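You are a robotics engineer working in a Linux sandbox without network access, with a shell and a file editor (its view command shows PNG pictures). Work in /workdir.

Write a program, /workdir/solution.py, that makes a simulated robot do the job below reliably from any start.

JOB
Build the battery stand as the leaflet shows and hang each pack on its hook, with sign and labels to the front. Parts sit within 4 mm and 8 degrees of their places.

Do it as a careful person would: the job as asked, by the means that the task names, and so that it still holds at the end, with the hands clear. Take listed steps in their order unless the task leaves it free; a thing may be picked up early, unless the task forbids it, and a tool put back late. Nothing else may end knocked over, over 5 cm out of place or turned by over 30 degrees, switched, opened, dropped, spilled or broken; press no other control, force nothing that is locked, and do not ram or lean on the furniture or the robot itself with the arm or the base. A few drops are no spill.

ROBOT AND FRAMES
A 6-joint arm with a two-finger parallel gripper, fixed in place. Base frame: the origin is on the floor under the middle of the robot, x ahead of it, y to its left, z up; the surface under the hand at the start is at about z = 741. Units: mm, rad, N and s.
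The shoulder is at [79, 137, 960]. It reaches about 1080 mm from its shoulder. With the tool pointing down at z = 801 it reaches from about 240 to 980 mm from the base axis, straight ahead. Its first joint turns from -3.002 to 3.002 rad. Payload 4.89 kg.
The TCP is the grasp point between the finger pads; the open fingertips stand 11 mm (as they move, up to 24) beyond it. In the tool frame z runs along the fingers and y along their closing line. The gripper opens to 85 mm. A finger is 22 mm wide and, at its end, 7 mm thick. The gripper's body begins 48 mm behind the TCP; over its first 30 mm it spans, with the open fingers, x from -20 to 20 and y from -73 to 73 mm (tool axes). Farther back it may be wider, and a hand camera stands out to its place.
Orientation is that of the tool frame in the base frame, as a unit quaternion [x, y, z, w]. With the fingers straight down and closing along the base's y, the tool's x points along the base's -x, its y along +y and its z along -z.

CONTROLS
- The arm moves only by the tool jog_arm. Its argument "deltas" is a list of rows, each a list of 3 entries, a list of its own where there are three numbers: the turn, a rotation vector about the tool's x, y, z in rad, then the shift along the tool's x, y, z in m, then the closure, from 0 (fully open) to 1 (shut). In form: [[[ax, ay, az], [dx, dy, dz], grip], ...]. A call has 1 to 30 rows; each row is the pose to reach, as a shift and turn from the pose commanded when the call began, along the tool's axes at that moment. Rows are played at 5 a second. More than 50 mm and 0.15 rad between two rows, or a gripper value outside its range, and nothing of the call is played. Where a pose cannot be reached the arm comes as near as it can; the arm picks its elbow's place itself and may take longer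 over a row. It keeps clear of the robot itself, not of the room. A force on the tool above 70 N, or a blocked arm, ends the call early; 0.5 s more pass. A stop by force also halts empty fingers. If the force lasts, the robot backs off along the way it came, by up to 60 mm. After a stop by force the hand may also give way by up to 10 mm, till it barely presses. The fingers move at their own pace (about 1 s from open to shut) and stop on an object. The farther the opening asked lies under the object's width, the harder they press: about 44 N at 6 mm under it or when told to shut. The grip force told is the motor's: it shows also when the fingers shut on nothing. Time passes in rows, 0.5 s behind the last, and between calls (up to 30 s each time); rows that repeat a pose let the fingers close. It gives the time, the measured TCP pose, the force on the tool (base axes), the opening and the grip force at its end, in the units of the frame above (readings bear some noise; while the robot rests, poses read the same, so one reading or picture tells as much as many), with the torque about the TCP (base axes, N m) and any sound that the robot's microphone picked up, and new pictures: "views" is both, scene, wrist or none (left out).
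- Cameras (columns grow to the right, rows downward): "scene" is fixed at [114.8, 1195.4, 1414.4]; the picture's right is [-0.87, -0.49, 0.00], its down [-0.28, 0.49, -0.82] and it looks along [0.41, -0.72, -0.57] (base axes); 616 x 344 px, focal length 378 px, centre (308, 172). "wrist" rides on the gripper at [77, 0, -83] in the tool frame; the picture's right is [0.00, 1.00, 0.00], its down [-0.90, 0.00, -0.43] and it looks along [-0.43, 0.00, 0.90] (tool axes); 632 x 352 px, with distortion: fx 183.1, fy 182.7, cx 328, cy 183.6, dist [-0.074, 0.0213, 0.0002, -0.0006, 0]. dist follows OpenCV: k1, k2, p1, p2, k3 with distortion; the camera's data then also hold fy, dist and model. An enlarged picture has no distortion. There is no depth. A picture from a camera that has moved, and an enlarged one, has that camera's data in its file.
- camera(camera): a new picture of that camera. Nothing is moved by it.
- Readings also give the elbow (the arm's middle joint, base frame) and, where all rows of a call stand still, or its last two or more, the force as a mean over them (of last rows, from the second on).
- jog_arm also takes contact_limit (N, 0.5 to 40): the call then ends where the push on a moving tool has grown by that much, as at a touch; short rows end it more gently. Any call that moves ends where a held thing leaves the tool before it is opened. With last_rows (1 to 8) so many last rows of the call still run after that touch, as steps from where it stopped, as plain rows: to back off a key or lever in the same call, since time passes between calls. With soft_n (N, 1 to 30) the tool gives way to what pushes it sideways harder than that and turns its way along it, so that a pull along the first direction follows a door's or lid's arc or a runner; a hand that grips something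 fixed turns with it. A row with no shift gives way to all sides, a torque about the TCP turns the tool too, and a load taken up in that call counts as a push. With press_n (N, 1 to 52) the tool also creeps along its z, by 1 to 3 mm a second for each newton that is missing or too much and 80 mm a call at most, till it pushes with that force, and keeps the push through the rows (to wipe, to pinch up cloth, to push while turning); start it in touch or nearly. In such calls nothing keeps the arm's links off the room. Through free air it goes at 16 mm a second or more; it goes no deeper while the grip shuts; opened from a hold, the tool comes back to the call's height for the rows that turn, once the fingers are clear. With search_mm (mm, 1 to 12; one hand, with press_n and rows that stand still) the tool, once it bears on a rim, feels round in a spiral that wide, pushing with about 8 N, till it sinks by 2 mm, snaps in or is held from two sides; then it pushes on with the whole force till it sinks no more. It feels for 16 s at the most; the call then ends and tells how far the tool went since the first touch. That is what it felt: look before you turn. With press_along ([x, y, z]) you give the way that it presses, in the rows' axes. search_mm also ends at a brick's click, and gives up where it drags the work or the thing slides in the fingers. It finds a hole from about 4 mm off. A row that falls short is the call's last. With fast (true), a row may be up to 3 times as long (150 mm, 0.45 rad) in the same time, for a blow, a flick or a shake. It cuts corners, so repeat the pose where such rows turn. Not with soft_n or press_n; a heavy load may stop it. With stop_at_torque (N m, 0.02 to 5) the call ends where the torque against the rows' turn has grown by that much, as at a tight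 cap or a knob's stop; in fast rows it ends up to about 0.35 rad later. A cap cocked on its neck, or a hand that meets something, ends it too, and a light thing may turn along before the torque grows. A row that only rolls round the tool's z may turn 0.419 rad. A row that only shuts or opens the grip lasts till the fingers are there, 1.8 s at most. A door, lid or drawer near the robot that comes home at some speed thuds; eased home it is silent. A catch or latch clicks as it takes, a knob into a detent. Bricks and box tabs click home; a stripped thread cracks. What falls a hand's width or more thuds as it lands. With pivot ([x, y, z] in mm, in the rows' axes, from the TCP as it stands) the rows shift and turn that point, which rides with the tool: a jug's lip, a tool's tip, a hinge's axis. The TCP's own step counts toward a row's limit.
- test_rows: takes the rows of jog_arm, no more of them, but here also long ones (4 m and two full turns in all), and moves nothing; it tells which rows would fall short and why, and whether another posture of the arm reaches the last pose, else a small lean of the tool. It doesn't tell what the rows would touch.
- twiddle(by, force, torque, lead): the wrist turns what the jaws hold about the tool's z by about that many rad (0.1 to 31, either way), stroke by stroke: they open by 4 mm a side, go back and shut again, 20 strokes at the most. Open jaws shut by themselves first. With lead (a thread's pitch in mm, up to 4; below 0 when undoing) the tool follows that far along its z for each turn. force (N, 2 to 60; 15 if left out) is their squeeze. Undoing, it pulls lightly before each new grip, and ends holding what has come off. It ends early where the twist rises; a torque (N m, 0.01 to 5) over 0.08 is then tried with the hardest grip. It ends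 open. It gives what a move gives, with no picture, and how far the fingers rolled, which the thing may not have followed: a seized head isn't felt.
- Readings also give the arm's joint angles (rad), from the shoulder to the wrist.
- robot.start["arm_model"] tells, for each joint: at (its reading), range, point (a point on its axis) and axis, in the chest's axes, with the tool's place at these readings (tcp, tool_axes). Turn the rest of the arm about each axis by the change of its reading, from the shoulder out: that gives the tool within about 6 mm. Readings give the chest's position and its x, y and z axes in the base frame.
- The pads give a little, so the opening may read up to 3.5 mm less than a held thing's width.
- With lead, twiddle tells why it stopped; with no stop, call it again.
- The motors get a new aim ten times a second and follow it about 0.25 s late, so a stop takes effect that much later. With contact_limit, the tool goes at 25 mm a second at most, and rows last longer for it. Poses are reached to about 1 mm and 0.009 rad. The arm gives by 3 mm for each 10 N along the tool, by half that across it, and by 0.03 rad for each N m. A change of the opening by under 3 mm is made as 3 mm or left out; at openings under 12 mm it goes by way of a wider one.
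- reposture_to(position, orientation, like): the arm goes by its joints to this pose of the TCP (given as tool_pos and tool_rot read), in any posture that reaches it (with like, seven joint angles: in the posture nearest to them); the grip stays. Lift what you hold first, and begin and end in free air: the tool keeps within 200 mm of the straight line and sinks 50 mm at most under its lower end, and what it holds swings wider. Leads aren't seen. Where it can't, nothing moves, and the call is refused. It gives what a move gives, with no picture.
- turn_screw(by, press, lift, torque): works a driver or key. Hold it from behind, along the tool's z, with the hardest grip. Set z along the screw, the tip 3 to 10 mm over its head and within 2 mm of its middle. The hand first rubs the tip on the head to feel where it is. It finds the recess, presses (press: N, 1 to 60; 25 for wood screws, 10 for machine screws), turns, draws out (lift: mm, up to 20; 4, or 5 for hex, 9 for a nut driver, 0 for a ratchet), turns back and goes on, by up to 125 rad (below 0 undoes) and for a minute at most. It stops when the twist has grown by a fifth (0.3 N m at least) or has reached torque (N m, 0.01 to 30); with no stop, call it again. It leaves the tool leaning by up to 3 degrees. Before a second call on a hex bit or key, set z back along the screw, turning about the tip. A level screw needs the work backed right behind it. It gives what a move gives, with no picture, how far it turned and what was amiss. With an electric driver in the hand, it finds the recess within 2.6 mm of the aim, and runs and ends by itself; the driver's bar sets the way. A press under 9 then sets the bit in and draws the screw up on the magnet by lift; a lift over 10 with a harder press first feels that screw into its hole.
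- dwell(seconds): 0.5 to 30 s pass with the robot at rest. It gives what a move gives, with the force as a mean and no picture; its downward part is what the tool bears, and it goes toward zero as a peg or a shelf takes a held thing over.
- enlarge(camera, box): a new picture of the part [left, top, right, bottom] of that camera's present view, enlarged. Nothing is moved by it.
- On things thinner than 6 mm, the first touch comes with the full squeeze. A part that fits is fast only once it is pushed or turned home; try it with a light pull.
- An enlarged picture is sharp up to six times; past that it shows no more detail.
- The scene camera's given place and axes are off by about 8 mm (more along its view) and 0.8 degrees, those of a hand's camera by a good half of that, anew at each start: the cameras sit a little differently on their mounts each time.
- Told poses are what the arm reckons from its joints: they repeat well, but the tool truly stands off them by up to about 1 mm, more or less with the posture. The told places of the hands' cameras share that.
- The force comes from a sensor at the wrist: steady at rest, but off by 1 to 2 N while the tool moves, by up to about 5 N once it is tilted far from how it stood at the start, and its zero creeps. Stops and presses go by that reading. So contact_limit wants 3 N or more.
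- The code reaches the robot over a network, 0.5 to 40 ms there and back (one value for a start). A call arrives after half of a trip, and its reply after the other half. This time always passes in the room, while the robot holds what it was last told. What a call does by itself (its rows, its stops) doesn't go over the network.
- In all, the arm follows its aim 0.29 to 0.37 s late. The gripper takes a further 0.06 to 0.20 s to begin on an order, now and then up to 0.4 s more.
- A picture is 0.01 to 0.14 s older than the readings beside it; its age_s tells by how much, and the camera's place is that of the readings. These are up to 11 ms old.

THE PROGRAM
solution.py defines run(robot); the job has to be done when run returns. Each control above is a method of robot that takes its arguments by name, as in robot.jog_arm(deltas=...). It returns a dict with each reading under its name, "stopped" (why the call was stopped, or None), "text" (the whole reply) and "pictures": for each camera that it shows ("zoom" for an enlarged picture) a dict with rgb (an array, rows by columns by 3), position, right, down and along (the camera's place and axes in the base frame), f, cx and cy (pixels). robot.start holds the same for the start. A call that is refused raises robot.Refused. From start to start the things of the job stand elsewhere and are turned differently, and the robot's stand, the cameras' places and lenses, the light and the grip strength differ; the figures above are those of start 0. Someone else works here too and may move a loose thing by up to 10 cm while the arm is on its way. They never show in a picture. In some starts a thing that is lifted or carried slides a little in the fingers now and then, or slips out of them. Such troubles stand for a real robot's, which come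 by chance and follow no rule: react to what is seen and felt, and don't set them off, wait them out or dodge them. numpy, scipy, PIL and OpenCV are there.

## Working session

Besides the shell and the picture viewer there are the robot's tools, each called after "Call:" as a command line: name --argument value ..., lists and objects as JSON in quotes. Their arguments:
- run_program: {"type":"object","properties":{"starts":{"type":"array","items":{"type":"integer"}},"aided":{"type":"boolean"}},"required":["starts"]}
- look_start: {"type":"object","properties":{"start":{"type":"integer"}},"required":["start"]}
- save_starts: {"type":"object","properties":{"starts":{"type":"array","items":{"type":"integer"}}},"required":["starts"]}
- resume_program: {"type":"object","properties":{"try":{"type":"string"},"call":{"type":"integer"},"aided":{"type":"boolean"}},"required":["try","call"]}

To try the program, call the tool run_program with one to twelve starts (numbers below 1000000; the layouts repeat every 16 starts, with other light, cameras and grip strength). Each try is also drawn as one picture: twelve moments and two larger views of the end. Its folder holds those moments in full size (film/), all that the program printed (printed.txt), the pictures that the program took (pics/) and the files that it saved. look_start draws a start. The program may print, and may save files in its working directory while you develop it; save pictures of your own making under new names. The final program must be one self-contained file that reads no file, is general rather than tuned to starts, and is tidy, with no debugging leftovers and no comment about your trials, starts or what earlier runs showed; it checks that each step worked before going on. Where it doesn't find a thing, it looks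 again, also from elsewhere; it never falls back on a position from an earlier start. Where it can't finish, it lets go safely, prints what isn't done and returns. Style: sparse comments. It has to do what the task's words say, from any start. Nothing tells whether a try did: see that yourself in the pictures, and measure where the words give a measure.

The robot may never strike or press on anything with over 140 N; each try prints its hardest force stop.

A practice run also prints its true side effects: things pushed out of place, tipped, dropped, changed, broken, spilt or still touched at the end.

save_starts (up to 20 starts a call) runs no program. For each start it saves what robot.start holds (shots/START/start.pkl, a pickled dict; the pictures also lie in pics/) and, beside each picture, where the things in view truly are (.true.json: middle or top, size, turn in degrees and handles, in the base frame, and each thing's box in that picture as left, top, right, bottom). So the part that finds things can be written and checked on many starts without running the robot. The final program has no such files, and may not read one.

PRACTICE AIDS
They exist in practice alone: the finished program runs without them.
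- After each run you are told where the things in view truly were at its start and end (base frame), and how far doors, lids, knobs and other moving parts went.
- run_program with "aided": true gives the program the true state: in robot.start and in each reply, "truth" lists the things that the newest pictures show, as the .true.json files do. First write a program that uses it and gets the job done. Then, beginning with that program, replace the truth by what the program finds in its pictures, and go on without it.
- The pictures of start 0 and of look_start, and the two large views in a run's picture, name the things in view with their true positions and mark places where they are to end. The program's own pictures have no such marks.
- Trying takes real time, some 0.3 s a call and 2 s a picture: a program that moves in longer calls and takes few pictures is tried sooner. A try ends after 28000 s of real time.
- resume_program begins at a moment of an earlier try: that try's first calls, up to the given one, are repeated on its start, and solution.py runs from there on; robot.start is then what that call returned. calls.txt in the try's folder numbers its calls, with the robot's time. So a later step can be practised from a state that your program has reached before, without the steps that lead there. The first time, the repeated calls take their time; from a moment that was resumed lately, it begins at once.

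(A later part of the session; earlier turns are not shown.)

View /workdir/tmp/a.png

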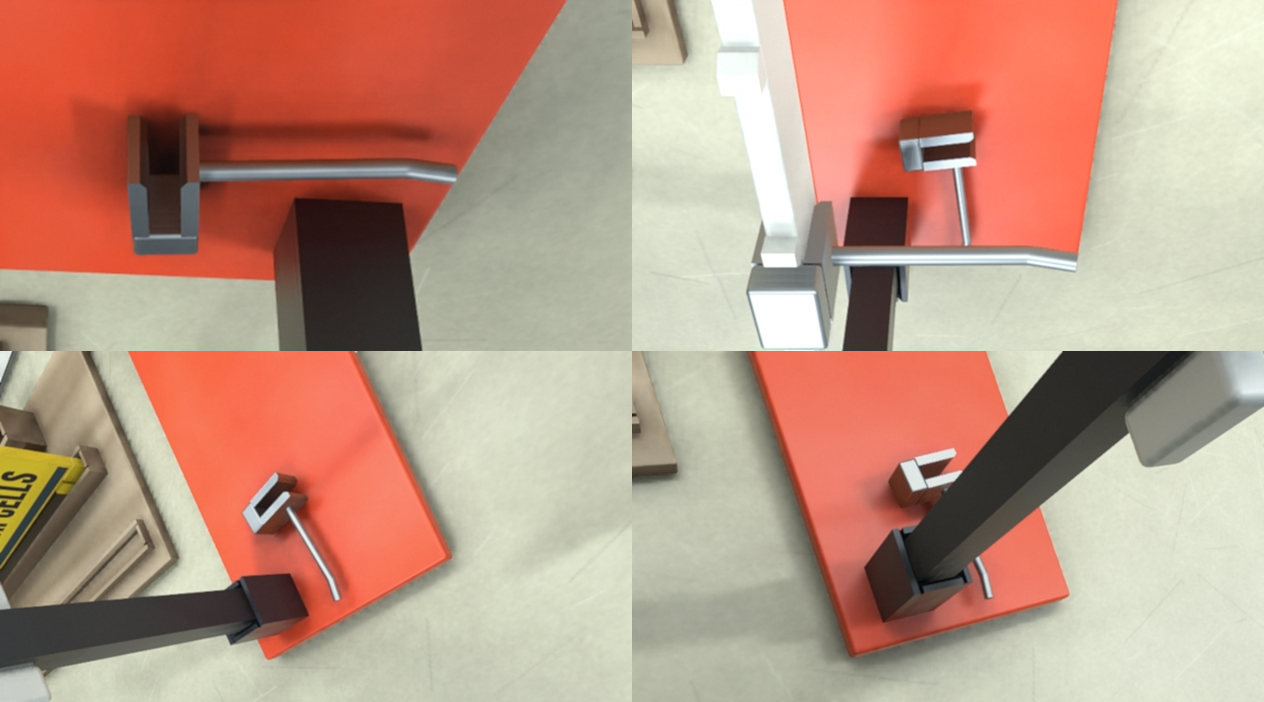

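```bash
cd /workdir && wc -l src/*.py dev/*.py && cat src/a_geom.py src/b_parts.py src/c_kit.py
```

```text
    97 src/a_geom.py
   142 src/b_parts.py
    89 src/c_kit.py
   209 src/d_vision.py
   137 src/e_finder.py
   197 src/f_arm.py
   159 src/g_observer.py
   133 src/g_survey.py
   163 src/h_handler.py
   189 src/i_builder.py
    36 dev/base0.py
    37 dev/collect.py
    40 dev/collect2.py
    62 dev/collect3.py
     6 dev/ed.py
    95 dev/lib.py
    87 dev/log.py
    16 dev/mont.py
    21 dev/phantom.py
   195 dev/proto.py
   213 dev/survey.py
    18 dev/t_find.py
    36 dev/t_regauge.py
    23 dev/t_survey.py
    13 dev/tab.py
    13 dev/tile.py
  2426 total
"""Builds the battery stand from its leaflet. Lengths are in mm, angles in rad."""
import functools
import itertools

import cv2
import numpy as np
from scipy import ndimage
from scipy.spatial.transform import Rotation

X, Y, Z = np.eye(3)
DEG = np.pi / 180
SIDES = (-1, 1)
CUBE = np.array(list(itertools.product(SIDES, repeat=3)))


class Trouble(Exception):
    """A step that did not work out."""


# ---------------------------------------------------------------- geometry

def pose(at=(0, 0, 0), rot=None):
    T = np.eye(4)
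    T[:3, 3] = at
    if rot is not None:
        T[:3, :3] = rot
    return T


def shift(x=0, y=0, z=0):
    return pose((x, y, z))


def turn(vector):
    return pose(rot=cv2.Rodrigues(np.array(vector, float))[0])


def turn_of(T):
    return Rotation.from_matrix(T[:3, :3]).as_rotvec()


def inv(T):
    return pose(-T[:3, :3].T @ T[:3, 3], T[:3, :3].T)


def apply(T, points):
    return np.asarray(points, float) @ T[:3, :3].T + T[:3, 3]


def norm(v):
    return np.linalg.norm(v, axis=-1)


def unit(v):
    return v / np.maximum(norm(v), 1e-9)[..., None]


def wrap(angle):
    return (angle + np.pi) % (2 * np.pi) - np.pi


def heading(v):
    return np.arctan2(v[1], v[0])


def upright(at, yaw):
    return pose(at) @ turn(Z * yaw)


def swing(a, b):
    """The shortest turn from direction a to direction b, as a rotation vector."""
    axis = np.cross(a, b)
    return unit(axis) * np.arctan2(norm(axis), a @ b)


def hand(at, yaw, tilt=0.0):
    """A tool pose whose camera faces yaw and whose fingers lean that way by tilt."""
    return upright(at, yaw) @ turn(Y * (np.pi - tilt))


def direction(azimuth, tilt):
    """The unit vector that leans from straight up by tilt, toward azimuth."""
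    return np.array([np.cos(azimuth) * np.sin(tilt), np.sin(azimuth) * np.sin(tilt), np.cos(tilt)])


def lean(T):
    """How far a tool pose is from pointing straight down."""
    return np.arccos(np.clip(-T[2, 2], -1, 1))


def ring(centre, radius):
    return centre + radius * np.array([direction(a * DEG, 90 * DEG) for a in range(0, 360, 30)])


FLIP = turn(Z * np.pi)
QUARTER_TURNS = sorted((pose(rot=R.round()) for R in Rotation.create_group("O").as_matrix()),
                       key=lambda T: (-T[2, 2], -np.trace(T)))


class Box:
    """A rounded box; unpainted ones only stand in the way and are not looked for."""

    def __init__(self, x, y, z, paint=None, radius=0.0, frame=np.eye(4)):
        low, high = np.array([sorted(v) if np.ndim(v) else (-v, v) for v in (x, y, z)], float).T
        self.frame = frame @ pose((low + high) / 2)
        self.half = (high - low) / 2
        self.paint, self.radius = paint, radius

    def moved(self, T):
        return Box(*self.half, self.paint, self.radius, T @ self.frame)


class Solids:
    """Boxes in one frame, for tests on many points, rays or other boxes at once."""

    def __init__(self, frames=(), halves=()):
        self.frames = np.reshape(frames, (-1, 4, 4))
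        self.halves = np.reshape(halves, (-1, 3))
        self.centres, self.axes = self.frames[:, :3, 3], self.frames[:, :3, :3]

    @classmethod
    def of(cls, boxes):
        return cls([box.frame for box in boxes], [box.half for box in boxes])

    def __add__(self, other):
        return Solids(np.concatenate([self.frames, other.frames]), np.vstack([self.halves, other.halves]))

    def moved(self, T, scale=1.0):
        frames = self.frames.copy()
        frames[:, :3, 3] *= scale
        return Solids(T @ frames, self.halves * scale)

    def corners(self):
        return np.vstack([apply(frame, CUBE * half) for frame, half in zip(self.frames, self.halves)])

    def local(self, points):
        return (points[None] - self.centres[:, None]) @ self.axes

    def distances(self, points):
        return norm(np.maximum(np.abs(self.local(points)) - self.halves[:, None], 0))

    def contain(self, points):
        return (self.distances(points) == 0).any(axis=0)

    def hide(self, points, eye):
        start = self.local(eye[None])
        way = self.local(points) - start + 1e-9
        a, b = (-self.halves[:, None] - start) / way, (self.halves[:, None] - start) / way
        enter, leave = np.minimum(a, b).max(axis=2), np.maximum(a, b).min(axis=2)
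        return ((0 < enter) & (enter < leave) & (enter < 1)).any(axis=0)

    def gap(self, other, limit=30.0):
        """The least room between these boxes and the others, up to limit; negative on overlap."""
        j, i = np.nonzero(other.distances(self.centres) - norm(self.halves) < limit)
        A, B = self.axes[i].transpose(0, 2, 1), other.axes[j].transpose(0, 2, 1)
        crossed = np.cross(A[:, :, None], B[:, None]).reshape(-1, 9, 3)
        lines = np.concatenate([A, B, unit(crossed + 1e-6 * A[:, :1])], axis=1)
        room = (np.abs(lines @ (self.centres[i] - other.centres[j])[..., None])
                - np.abs(lines @ self.axes[i]) @ self.halves[i, :, None]
                - np.abs(lines @ other.axes[j]) @ other.halves[j, :, None])
        return room.max(axis=1).min(initial=limit)


class Shape:
    """Boxes, with points inside them and along their edges to look for in pictures.

    least: the share of its edges that has to show for it to count as seen.
    pinches: (closing axis, width, spot) for each way to grip it, the usual one first.
    marks: (patch, busy) for patches on its front and back that show print or a hole, or are plain.
    twin: it is the same when turned front to back. level: it stands flat on the table."""

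    def __init__(self, boxes, least=0.0, outlines=(), pinches=(), marks=(), twin=False, level=False):
        self.boxes, self.least, self.pinches, self.marks = boxes, least, pinches, marks
        self.twin, self.level = twin, level
        self.solids = Solids.of(boxes)
        self.painted = [box for box in boxes if box.paint]
        rows = [row for box in self.painted for row in self.edges(box)]
        for start, end, out, paint in outlines:
            start, end, out = (np.array(v, float) for v in (start, end, out))
            rows += [(p, unit(end - start), out, 0 * out, 0 * out, 0, paint) for p in self.spread(start, end)]
        if rows:
            (self.points, self.tangents, self.a, self.b, self.air,
             self.radii, self.paints) = map(np.array, zip(*rows))
        if self.painted:
            self.corners = np.vstack([apply(box.frame, CUBE * box.half) for box in self.painted])
            self.centre = (self.corners.min(axis=0) + self.corners.max(axis=0)) / 2
            self.size = np.ptp(self.corners, axis=0)
            self.levers = norm(np.cross(np.eye(3)[:, None], self.points - self.centre)).mean(axis=1)

    def edges(self, box):
        """Rows of point, tangent, the two faces' normals, the way into the open, radius and paint."""
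        for i, sa, sb in itertools.product(range(3), SIDES, SIDES):
            j, k = (i + 1) % 3, (i + 2) % 3
            axes, reach = box.frame[:3, :3].T, box.half[i] - box.radius
            if reach < 0.5:
                continue
            a, b = sa * axes[j], sb * axes[k]
            middle = box.frame[:3, 3] + a * box.half[j] + b * box.half[k]
            points = self.spread(middle - reach * axes[i], middle + reach * axes[i])
            sides = np.array([a + b, a - b, b - a])
            vacant = np.array([~self.solids.contain(points + 0.1 * side) for side in sides]).T
            for point, free in zip(points, vacant):
                if free.sum() % 2:
                    radius = box.radius * free[0]
                    yield point - radius * (a + b), axes[i], a, b, sides[free][0], radius, box.paint

    @staticmethod
    def spread(start, end):
        count = int(np.ceil(2.2 * np.sqrt(norm(end - start))))
        return start + np.outer((np.arange(count) + 1) / (count + 1), end - start)


class Part:
    """A shape at a pose (x along its front, y to its back, z up), and the part it stands in."""

    def __init__(self, name, shape, T=np.eye(4), scale=1.0, base=None):
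        self.name, self.shape, self.T, self.scale, self.base = name, shape, T, scale, base
        self.lost, self.shots = False, []

    @property
    def centre(self):
        return self.world(self.shape.centre)

    @property
    def corners(self):
        return self.world(self.shape.corners)

    @property
    def solids(self):
        return self.shape.solids.moved(self.T, self.scale)

    def at(self, x=0, y=0, z=0):
        return self.T @ pose(np.array([x, y, z]) * self.scale)

    def world(self, points):
        return apply(self.T, np.array(points) * self.scale)

    def placed(self, T):
        return Part(self.name, self.shape, T, self.scale)


# ---------------------------------------------------------------- the kit, at scale 1

HOOK_PLACES = {"orange": -58, "green": 0, "blue": 58}
HOLE = np.array([0, 0, 82])
PEG = [(0, -72, 12.2), (0, -64, 11.7), (0, -48.5, 8), (0, -32.5, 8)]


def pocket(x, y, inner, top):
    a, b = inner
    return ([Box(a + 3, (s * b, s * (b + 3)), (8, top), "wood", frame=shift(x, y)) for s in SIDES]
            + [Box((s * a, s * (a + 3)), b, (8, top), "wood", frame=shift(x, y)) for s in SIDES])


FOOT = Shape([Box(122, 58, (0, 12), "red", 1.3)]
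             + [Box(12.3, 12.3, (12, 50), "black", frame=shift(100 * s, 30)) for s in SIDES],
             least=0.6, level=True)
POST = Shape([Box(8, 8, (0, 137), "black")] + [Box(8, (3.4 * s, 8 * s), (137, 175), "black") for s in SIDES],
             least=0.45, pinches=[(axis, 16, (0, 0, z)) for z in (140, 120, 95) for axis in (1, 0)], twin=True)
BAR = Shape([Box(109.2, 3, (0, 22), "white", 0.5)]
            + [Box((109.2 * s, 121 * s), 5.7, (0, 22), "white", 1.0) for s in SIDES]
            + [Box(1.6, 3, (22, 27), "white", frame=shift(x + 12.5 * s))
               for x in HOOK_PLACES.values() for s in SIDES],
            least=0.42, twin=True,
            pinches=[(1, 6, (x, 0, 18.5)) for x in (0, -29, 29)] + [(2, 22, (29 * s, 0, 11)) for s in SIDES])
HOOK = Shape([Box(8, 6.5, (20, 28), "steel", 0.6),
              Box(2, (-4, -50), (6, 10), "steel", 2),
              Box(2, (2, -11), 2, "steel", 2, shift(0, -48.5, 8) @ turn(-X * 13.5 * DEG))]
             + [Box(8, (3.5 * s, 6.5 * s), (0, 20), "steel") for s in SIDES],
             least=0.35, pinches=[(1, 13, (0, 0, 22.5)), (0, 16, (0, 0, 20))])
SIGN = Shape([Box(108, 3, (20, 68), "yellow", 0.5)]
             + [Box((91.2 * s, 108 * s), 3, (0, 20), "yellow") for s in SIDES]
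             + [Box((80 * s, 91.2 * s), 5, (0, 20), "yellow") for s in SIDES],
             least=0.5, marks=[(Box(85, (3 * s, 3 * s), (34, 54)), s < 0) for s in SIDES],
             pinches=[(1, 6, (x, 0, 42)) for x in (0, -29, 29)] + [(2, 48, (29 * s, 0, 44)) for s in SIDES])
PACKS = {paint: Shape([Box(24, 1.5, (0, 92), paint, 0.4), Box(23, 8, (0, 60))], least=0.5,
                      pinches=[(1, 3, (18 * s, 0, 74)) for s in SIDES] + [(0, 48, (0, 0, z)) for z in (50, 30)],
                      marks=[(Box(19, (1.5 * s, 1.5 * s), (63, 72)), s < 0) for s in SIDES]
                      + [(Box(7, (1.5 * s, 1.5 * s), (76, 89)), True) for s in SIDES])
         for paint in HOOK_PLACES}
FRAME_BOARD = Shape([Box(135, 85, (0, 8), "wood", 0.8)] + pocket(0, 0, (108.6, 5.6), 21)
                    + pocket(0, -62, (121.6, 6.4), 14)
                    + pocket(-50, 60, (8.6, 8.6), 36) + pocket(50, 60, (8.6, 8.6), 36), least=0.35, level=True)
HOOK_BOARD = Shape([Box(120, 90, (0, 8), "wood", 0.8), Box(102, (-18, -12), (8, 42), "wood", 0.5)]
                   + [box for x in (-78, 0, 78) for box in pocket(x, 55, (24.6, 8.6), 26)],
                   least=0.35, level=True)

# Where the parts come on their boards.
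RACKS = {FRAME_BOARD: [("post", POST, (-50, 60, 8)), ("post", POST, (50, 60, 8)),
                       ("cross bar", BAR, (0, -62, 8)), ("sign", SIGN, (0, 0, 8))],
         HOOK_BOARD: [("hook", HOOK, (x, -15, 22)) for x in (-78, 0, 78)]
         + [(f"{paint} pack", PACKS[paint], (x, 55, 8)) for paint, x in zip(PACKS, (0, 78, -78))]}

# Generous bounds, from the boards, on the leaflet and on the wall with its shelf.
LEAFLET = Shape([Box(270, (0, 30), (0, 335), frame=shift(0, 108) @ turn(-X * 36 * DEG))])
WALL = Shape([Box(1500, (340, 600), (0, 1200)), Box(1500, (140, 600), (570, 1200))])
TABLE = Shape([Box(2000, 2000, (-50, 0))])
PEDESTAL = Shape([Box((-160, 170), 150, (0, 1000))])
TABLE_HEIGHT = 741

CAMERA = pose((77, 0.5, -83.2), np.array([[0, 1, 0], [-0.9027, 0, -0.4303], [-0.4303, 0, 0.9027]]).T)
OPEN_FINGERS = Shape([], outlines=[line for s in SIDES for line in (
    ((-11, 42.5 * s, -24), (-11, 42.5 * s, 4), -s * Y, "black"),
    ((-5, 42.7 * s, 11), (5, 42.7 * s, 11), -s * Y, "black"),
    ((11, 48.95 * s, -1), (11, 48.95 * s, 5), s * Y, "black"),
    ((10, 43.5 * s, 8.35), (10, 48.5 * s, 8.35), Z, "black"),
    ((16, 9 * s, -51.75), (16, 15 * s, -51.75), Z, "black"))])


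def fingertip(width):
    """How far the fingertips stand beyond the TCP at this opening."""
    return np.sqrt(57.15 ** 2 - (width / 2 - 5) ** 2) - 32.7


@functools.lru_cache(maxsize=200)
def gripper(width):
    """The bulk of the hand and its camera at this opening, in the tool's frame."""
    y, z = width / 2, fingertip(width)
    boxes = [Box(20, 20, (-52, -62)), Box(38, 43, (-60, -150)), Box(42, 42, (-150, -300)),
             Box(24, 23, (-30, -1), frame=CAMERA), Box((30, 90), 15, (-105, -150))]
    for s in SIDES:
        boxes += [Box(11, (s * y, s * (y + 6.5)), (z - 4, z - 38)),
                  Box(7, (s * y, s * (y + 6.5)), (z, z - 4)),
                  Box(8, (s * (y + 6), s * (y + 13)), (z - 10, z - 40)),
                  Box(20, (s * (y + 1), s * (y + 16)), (z - 37, -62)),
                  Box(14, (s * (y + 10), s * (y + 31)), (z - 45, z - 68)),
                  Box(14, (s * 20, s * max(y + 31, 64)), (z - 68, -90))]
    return Solids.of(boxes)
```

```bash
cd /workdir && cat src/d_vision.py src/e_finder.py
```

```text
# ---------------------------------------------------------------- seeing

TINTS = {"red": (4, -4, 0), "orange": (4, -4, 0), "yellow": (0, 6, -6), "green": (-6, 6, 0), "blue": (-5, 0, 5),
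         "black": (-3, -3, 0), "white": (-9, 0, 12), "steel": (-12, 0, 12), "wood": (12, -18, 0)}


def tint(rgb, paint):
    """A number that is higher, by one or more, on this paint than on what lies around it."""
    return np.log(rgb + 12) @ np.float32(TINTS[paint])


def camera_pose(picture):
    return pose(picture["position"], np.array([picture[k] for k in ("right", "down", "along")]).T)


class Shot:
    """An undistorted picture, shrunk to a focal length of `most` pixels at the most.

    Shots from one camera share its `mount`; `cover` is the robot's own bulk at the time."""

    def __init__(self, picture, mount, cover, most=np.inf):
        k = min(1.0, most / picture["f"])
        rgb = cv2.resize(picture["rgb"].astype(np.float32), None, fx=k, fy=k, interpolation=cv2.INTER_AREA)
        self.rgb = cv2.GaussianBlur(rgb, (0, 0), 0.7)
        self.told, self.mount, self.cover = camera_pose(picture), mount, cover
        self.f, self.centre = picture["f"] * k, np.array([picture["cx"], picture["cy"]]) * k - 0.5

    @property
    def T(self):
        return self.told @ self.mount.T

    def project(self, points):
        q = apply(inv(self.T), points)
        return q[..., :2] / np.maximum(q[..., 2:], 1) * self.f + self.centre

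    def inside(self, pixels, border=3):
        return ((pixels > border) & (pixels < np.array(self.rgb.shape[1::-1]) - 1 - border)).all(axis=-1)

    def sample(self, pixels, image=None):
        flat = pixels.reshape(len(pixels), -1, 2).astype(np.float32)
        out = cv2.remap(self.rgb if image is None else image, flat, None, cv2.INTER_LINEAR,
                        borderMode=cv2.BORDER_REPLICATE)
        return out.reshape(pixels.shape[:-1] + out.shape[2:])


class Mount:
    """How a camera sits off its told pose."""

    def __init__(self):
        self.T, self.scale = np.eye(4), 1.0


class Edges:
    """A part's edges as a shot should show them, and the contrast found across each."""
    STEP = 0.5

    def __init__(self, part, shot, solids):
        shape, self.part, self.shot = part.shape, part, shot
        eye = shot.T[:3, 3]
        view = unit(apply(inv(part.T), eye) / part.scale - shape.points)
        a, b = (view * shape.a).sum(1), (view * shape.b).sum(1)
        drawn = norm(shape.b) == 0
        crease = (a > 0) & (b > 0)
        out = unit(np.where((crease | drawn)[:, None], shape.a + shape.b,
                            np.abs(b)[:, None] * shape.a + np.abs(a)[:, None] * shape.b))
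        local = shape.points + shape.radii[:, None] * out
        keep = drawn | (a * b < 0) | (np.minimum(a, b) > 0.12) & (shape.radii < 1.2)
        keep &= shot.inside(shot.project(part.world(local)))
        keep[keep] = drawn[keep] | ~solids.hide(part.world((local + 0.5 * (shape.air + view))[keep]), eye)
        self.index = np.flatnonzero(keep)
        self.count = len(self.index)
        self.local, self.crease, self.paints = local[keep], crease[keep], shape.paints[keep]
        self.pixels = shot.project(part.world(self.local))
        self.along = unit(shot.project(part.world(self.local + shape.tangents[keep])) - self.pixels)
        self.normal = self.along[:, ::-1] * (1, -1)
        outward = shot.project(part.world(self.local + out[keep])) - self.pixels
        self.normal *= np.sign((self.normal * outward).sum(1))[:, None]
        self.weight = np.where(self.crease, 0.5, 1.0)

    def slopes(self, thing):
        """Pixels across each edge for a unit of shift, turn or growth of a part or mount."""
        shot, part = self.shot, self.part
        q = apply(inv(shot.T), part.world(self.local))
        pull = np.c_[self.normal, -(self.normal * q[:, :2]).sum(1) / q[:, 2]] * shot.f / q[:, 2:]
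        if thing is shot.mount:
            return -np.c_[pull, np.cross(q, pull), np.zeros(self.count)]
        if thing is not part:
            return np.zeros((self.count, 7))
        pull = pull @ shot.T[:3, :3].T @ part.T[:3, :3]
        return np.c_[pull, np.cross(self.local * part.scale, pull), (self.local * pull).sum(1)]

    def measure(self, reach):
        self.offsets = np.arange(-reach, reach + 0.1, self.STEP)
        wide = np.arange(-reach - 2.5, reach + 2.6, self.STEP)
        line = self.pixels[:, None] + wide[:, None] * self.normal[:, None]
        rgb = sum(self.shot.sample(line + k * self.along[:, None]) for k in (-1.6, 0, 1.6)) / 3
        slope = norm(rgb[:, 7:-3] - rgb[:, 3:-7])
        contrast = slope / np.sqrt(rgb[:, 5:-5].mean(2) + 30)
        strength = contrast ** 2 / (contrast ** 2 + 0.8) * (0.7 + 0.3 * np.tanh(contrast / 4))
        for paint in set(self.paints):
            rows = (self.paints == paint) & ~self.crease
            value = tint(rgb[rows], paint)
            strength[rows] *= 0.62 + 0.38 * np.tanh(value[:, :-10] - value[:, 10:])
        left, right = np.roll(slope, 1, 1), np.roll(slope, -1, 1)
        peak = (slope > left) & (slope >= right) & self.shot.inside(line[:, 5:-5], 1)
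        peak &= slope > 0.3 * ndimage.maximum_filter1d(slope, 15, axis=1)
        peak[:, [0, -1]] = False
        self.strength = strength * peak
        self.places = self.offsets + peak * self.STEP * (right - left) / (4 * slope - 2 * (left + right) + 1e-6)

    def spread(self, width):
        """Edge strength by offset, each peak widened to `width` pixels."""
        size = int(2 * width / self.STEP)
        bowl = -0.5 * (np.arange(-size, size + 1) * self.STEP / width) ** 2
        return np.exp(ndimage.grey_dilation(np.log(self.strength + 1e-3), structure=bowl[None]))

    def nearest(self, moved, width):
        merit = self.strength * np.exp(-0.5 * ((self.places - moved[:, None]) / width) ** 2)
        pick = np.arange(self.count), merit.argmax(1)
        return self.places[pick], merit[pick]


def nudge(thing, step):
    thing.T = thing.T @ pose(step[:3]) @ turn(step[3:6])
    thing.scale += step[6]


def leeway(x=0, y=0, z=0, pitch=0, roll=0, yaw=0, scale=0, frame=np.eye(4)):
    """How far a thing may be off, in a frame given in its own; the angles are in degrees here."""
    R, ways = frame[:3, :3], np.eye(7)
    ways[:3, :3] = ways[3:6, 3:6] = R
    ways[:3, 3:6] = np.cross(frame[:3, 3], R.T).T
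    return ways * [x, y, z, pitch * DEG, roll * DEG, yaw * DEG, scale]


def slack(shape):
    """How far a part may be off where it was last seen."""
    angles = np.minimum(1.5 / shape.levers / DEG, 2.5) * (Z if shape.level else 1)
    return leeway(1.5, 1.5, 0.2 if shape.level else 0.8, *angles, frame=pose(shape.centre))


def best_guess(groups, slopes, total):
    """The move, in units of leeway, that lays the most edges onto contrast."""
    rng = np.random.default_rng(0)
    swings = np.concatenate([norm(J) for J in slopes])
    picks = -total[None]
    for size in (1.3, 0.4, 0.15, 0.06):
        width = float(np.clip(np.median(swings) * size * 0.2, 1.0, 8))
        tries = np.vstack([picks, picks[rng.integers(len(picks), size=1200)]
                           + size * rng.standard_normal((1200, len(total)))])
        merit = 0
        for group, J in zip(groups, slopes):
            rows = np.arange(0, group.count, 1 + len(swings) // 900)
            table = (group.spread(width) * group.weight[:, None])[rows]
            columns = np.rint((J[rows] @ tries.T - group.offsets[0]) / group.STEP).astype(int)
            merit += np.take_along_axis(table, columns.clip(0, table.shape[1] - 1), 1).mean(0) * group.count
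        merit = merit / len(swings) - 0.004 * ((tries + total) ** 2).sum(1)
        picks = tries[np.argsort(-merit)[:20]]
    return picks[0]


def fit(sightings, free, others=Solids(), search=True, trust=0.5):
    """Moves the free things, within their leeways, so that (part, shot) pairs match the pictures.

    Returns the share of the edges that lie on contrast afterwards."""
    total = np.zeros(7 * len(free))
    score = 0.0
    for width in (None, 2.0, 1.2, 1.0)[0 if search else 1:]:
        groups = [Edges(part, shot, part.solids + others + shot.cover) for part, shot in sightings]
        groups = [g for g in groups if g.count]
        if sum(g.count for g in groups) < 12:
            return 0.0
        slopes = [np.hstack([g.slopes(thing) @ room for thing, room in free.items()]) for g in groups]
        for group, J in zip(groups, slopes):
            group.measure(int(3 * width + 1 if width else np.clip(3 * np.percentile(norm(J), 80), 6, 90)))
        step = np.zeros_like(total) if width else best_guess(groups, slopes, total)
        for _ in range(4 if width else 0):
            found = [g.nearest(J @ step, width) for g, J in zip(groups, slopes)]
            places, merit = (np.concatenate(v) for v in zip(*found))
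            J, weight = np.vstack(slopes), np.concatenate([g.weight for g in groups])
            score = merit @ weight / weight.sum()
            weighted = J.T * merit * weight * trust
            step = np.linalg.solve(weighted @ J + np.eye(len(total)), weighted @ places - total)
        total += step
        for (thing, room), share in zip(free.items(), step.reshape(-1, 7)):
            nudge(thing, room @ share)
    return score



def colours(part, patch, shot, others):
    """The colours that a shot shows on a patch of a part's front or back; None if it doesn't show."""
    grid = np.array(list(itertools.product(np.linspace(-1, 1, 25), [0], np.linspace(-1, 1, 9))))
    outward, eye = part.T[:3, 1] * np.sign(patch.frame[1, 3]), shot.T[:3, 3]
    points = part.world(apply(patch.frame, grid * patch.half))
    pixels = shot.project(points)
    seen = shot.inside(pixels) & ~(others + shot.cover).hide(points, eye) & (unit(eye - points) @ outward > 0.2)
    return shot.sample(pixels[seen]) if seen.mean() > 0.5 else None


def markings(part, shots, others):
    """How well the part's print, holes and plain patches agree with the shots, from -1 to 1."""
    votes = []
    for (patch, busy), shot in itertools.product(part.shape.marks, shots):
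        rgb = colours(part, patch, shot, others)
        if rgb is not None:
            votes.append(np.tanh(np.log(np.log(rgb + 12).std(axis=0).max() / 0.09 + 1e-6)) * (1 if busy else -1))
    return np.mean(votes) if votes else 0.0


class Traces:
    """A shot's edges, sorted by the way that they face; those of known things count for little."""
    WAYS = 16

    def __init__(self, shot, paint, known, centre):
        self.shot = shot
        self.per_mm = shot.f / max(apply(inv(shot.T), centre)[2], 150)
        slopes = np.stack([cv2.Sobel(shot.rgb, -1, 1 - k, k) for k in (0, 1)], axis=-1)
        steepest = np.take_along_axis(slopes, norm(slopes).argmax(2)[..., None, None], 2)[:, :, 0]
        self.rows, self.columns = at = np.nonzero(cv2.Canny(*cv2.split((8 * steepest).astype(np.int16)), 90, 90))
        contrast = norm(norm(slopes[at])) / 4 / np.sqrt(shot.rgb[at].mean(1) + 30)
        self.strength = contrast ** 2 / (contrast ** 2 + 1.5) * self.novelty(known + shot.cover)[at]
        value = cv2.GaussianBlur(tint(shot.rgb, paint), (0, 0), 1.0)
        rise = np.c_[cv2.Sobel(value, -1, 1, 0)[at], cv2.Sobel(value, -1, 0, 1)[at]] / 2
        self.polarity = np.tanh((rise * unit(steepest[at])).sum(1))
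        self.ways = self.way(steepest[at])

    def way(self, normals):
        return np.rint(np.arctan2(normals[..., 1], normals[..., 0]) * self.WAYS / (2 * np.pi)).astype(int) % self.WAYS

    def novelty(self, known):
        mask = np.ones(self.shot.rgb.shape[:2], np.float32)
        for frame, half in zip(known.frames, known.halves):
            corners = apply(frame, CUBE * half)
            if apply(inv(self.shot.T), corners)[:, 2].min() < 5 or half.max() > 500:
                continue
            pixels = self.shot.project(corners).astype(np.int32)
            outline = cv2.convexHull(pixels)
            cv2.polylines(mask, [outline, pixels[[1, 3, 7, 5]]], True, 0.35, int(3 + 2 * self.per_mm))
            if half[:2].min() < 45:
                cv2.fillConvexPoly(mask, outline, 0.35)
        return mask

    def image(self, values):
        image = np.zeros(self.shot.rgb.shape[:2], np.float32)
        image[self.rows, self.columns] = values
        return image

    def interest(self, points):
        """How much there is near each point that the known things don't explain."""
        pixels = self.shot.project(points)
        near = cv2.GaussianBlur(self.image(self.strength ** 4), (0, 0), 4 * self.per_mm) * 10 * self.per_mm
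        seen = np.tanh(2 * ndimage.map_coordinates(near, pixels.T[::-1], order=0))
        return 0.01 + np.where(self.shot.inside(pixels), seen, 0.02)

    def widen(self, mm):
        size = max(mm * self.per_mm, 1.0)
        disc = cv2.getStructuringElement(cv2.MORPH_ELLIPSE, (2 * round(size) + 1,) * 2)
        maps = []
        for way in range(self.WAYS):
            facing = np.cos((self.ways - way) * 2 * np.pi / self.WAYS)
            values = self.strength * facing ** 6 * (0.62 - 0.38 * np.sign(facing) * self.polarity)
            maps.append(cv2.GaussianBlur(cv2.dilate(self.image(values), disc), (0, 0), 0.6 * size))
        self.maps = np.pad(np.array(maps) - 0.5 * np.mean(maps, axis=0), ((0, 0), (1, 1), (1, 1)))

    def rate(self, poses, shape, rows):
        """For each pose of the shape, how well these rows of its edge points lie on traces."""
        poses = (inv(self.shot.T) @ poses).astype(np.float32)
        q, a, b = (v[rows].astype(np.float32) @ poses[:, :3, :3].transpose(0, 2, 1)
                   for v in (shape.points, shape.a, shape.b))
        q += poses[:, None, :3, 3]
        sees_a, sees_b = (-np.einsum("ijk,ijk->ij", q, v)[..., None] for v in (a, b))
        normals = unit(np.sign(sees_a) * (sees_a * b[..., :2] - sees_b * a[..., :2]))
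        radii = shape.radii[rows, None].astype(np.float32)
        weight = ((sees_a * sees_b < 0) + 0.3 * ((sees_a > 0) & (sees_b > 0) & (radii < 1.2)))[..., 0]
        pixels = (q[..., :2] + radii * normals) / np.maximum(q[..., 2:], 1) * self.shot.f + self.shot.centre
        pixels = np.clip(pixels + 1.5, 0, np.array(self.maps.shape[:0:-1]) - 1).astype(int)
        values = self.maps[self.way(normals), pixels[..., 1], pixels[..., 0]]
        return (values * weight).sum(1) / (weight.sum(1) + 1)


def poses_of(places, turns, scales=1.0):
    poses = np.tile(np.eye(4), (len(places), 1, 1))
    poses[:, :3, :3], poses[:, :3, 3] = turns.as_matrix() * np.reshape(scales, (-1, 1, 1)), places
    return poses


def search(part, shots, known, centre, radius, doubt=0.0):
    """The likeliest poses of a part that lies within radius of a centre on the table, best first.

    doubt: how far the table's height, and the part's length, may be off."""
    rng, shape = np.random.default_rng(0), part.shape
    traces = [Traces(shot, shape.paints[0], known, centre) for shot in shots]
    axes, quarters = Z if shape.level else np.ones(3), Rotation.create_group("C2" if shape.level else "O")

    def rate(poses, count):
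        low = (poses[:, 2, :3] @ shape.corners.T).min(axis=1) + poses[:, 2, 3] - centre[2]
        poses[:, 2, 3] += np.clip(low, -1.5 - doubt, 1.5 + doubt if shape.level else 200) - low
        rows = rng.permutation(len(shape.points))[:count]
        merit = np.concatenate([np.mean([t.rate(chunk, shape, rows) for t in traces], axis=0)
                                for chunk in np.array_split(poses, 1 + len(poses) // 500)])
        return merit - np.clip((low - 15 - doubt) / 500, 0, 0.05)

    def vary(poses, size):
        n = len(poses)
        steps = size * rng.standard_t(2, (n, 7)) * (rng.random((n, 7)) < 0.5)
        turns = Rotation.from_rotvec(steps[:, 3:6] / shape.levers * axes + (rng.random((n, 1)) < 0.15)
                                     * quarters[rng.integers(len(quarters), size=n)].as_rotvec())
        scales = np.clip(1 + steps[:, 6] / 250, *((part.scale + s * doubt / 250) / norm(poses[:, :3, 0]) for s in SIDES))
        pivots = np.where(rng.random((n, 1)) < 0.5, shape.centre, rng.choice(shape.points, n))
        return poses @ poses_of(steps[:, :3] + pivots - turns.apply(pivots) * scales[:, None], turns, scales)

    count = 24000
    seeds = centre + np.c_[rng.uniform(-radius, radius, (300000, 2)), rng.exponential(25, 300000)]
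    odds = np.prod([t.interest(seeds) for t in traces], axis=0) ** (4 / len(traces))
    tilts = rng.standard_normal((count, 3)) * rng.choice((0.03, 0.15, 0.4), (count, 1)) * axes
    turns = (Rotation.from_rotvec(tilts) * Rotation.from_rotvec(np.outer(rng.uniform(0, 2 * np.pi, count), Z))
             * quarters[rng.integers(len(quarters), size=count)])
    anchors = turns.apply(rng.choice(shape.points, count)) * part.scale
    poses = poses_of(rng.choice(seeds, count, p=odds / odds.sum()) - anchors, turns, part.scale)
    coarsest = np.clip(shape.levers.max() / 12, 3.5, 9)
    for size, keep in zip(np.geomspace(coarsest, 1.2, 4), (160, 70, 30, 14)):
        for t in traces:
            t.widen(size)
        poses = poses[np.argsort(-rate(poses, 60 if len(poses) > 1000 else 400))]
        poses = poses[distinct(poses[:3000], shape, 2 * size, keep)]
        for _ in range(5):
            brood = vary(np.repeat(poses, 30, axis=0), 0.6 * size)
            brood[::30] = poses
            poses = brood[30 * np.arange(len(poses)) + rate(brood, 60 + 3000 // keep).reshape(-1, 30).argmax(1)]
    merit = rate(poses, 1000)
    order = np.argsort(-merit)
    order = order[distinct(poses[order], shape, 3, 6)]
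    return [(m, Part(part.name, shape, pose(T[:3, 3], unit(T[:3, :3])), norm(T[:3, 0])))
            for m, T in zip(merit[order], poses[order])]


def distinct(poses, shape, apart, most):
    """The indices of the first poses that differ from each other by this many mm."""
    marks = np.c_[shape.corners, np.ones(len(shape.corners))][:8:3] @ poses.transpose(0, 2, 1)
    left, chosen = np.arange(len(poses)), []
    while len(left) and len(chosen) < most:
        chosen.append(left[0])
        left = left[norm(marks[left] - marks[left[0]]).max(axis=1) > apart]
    return chosen
```

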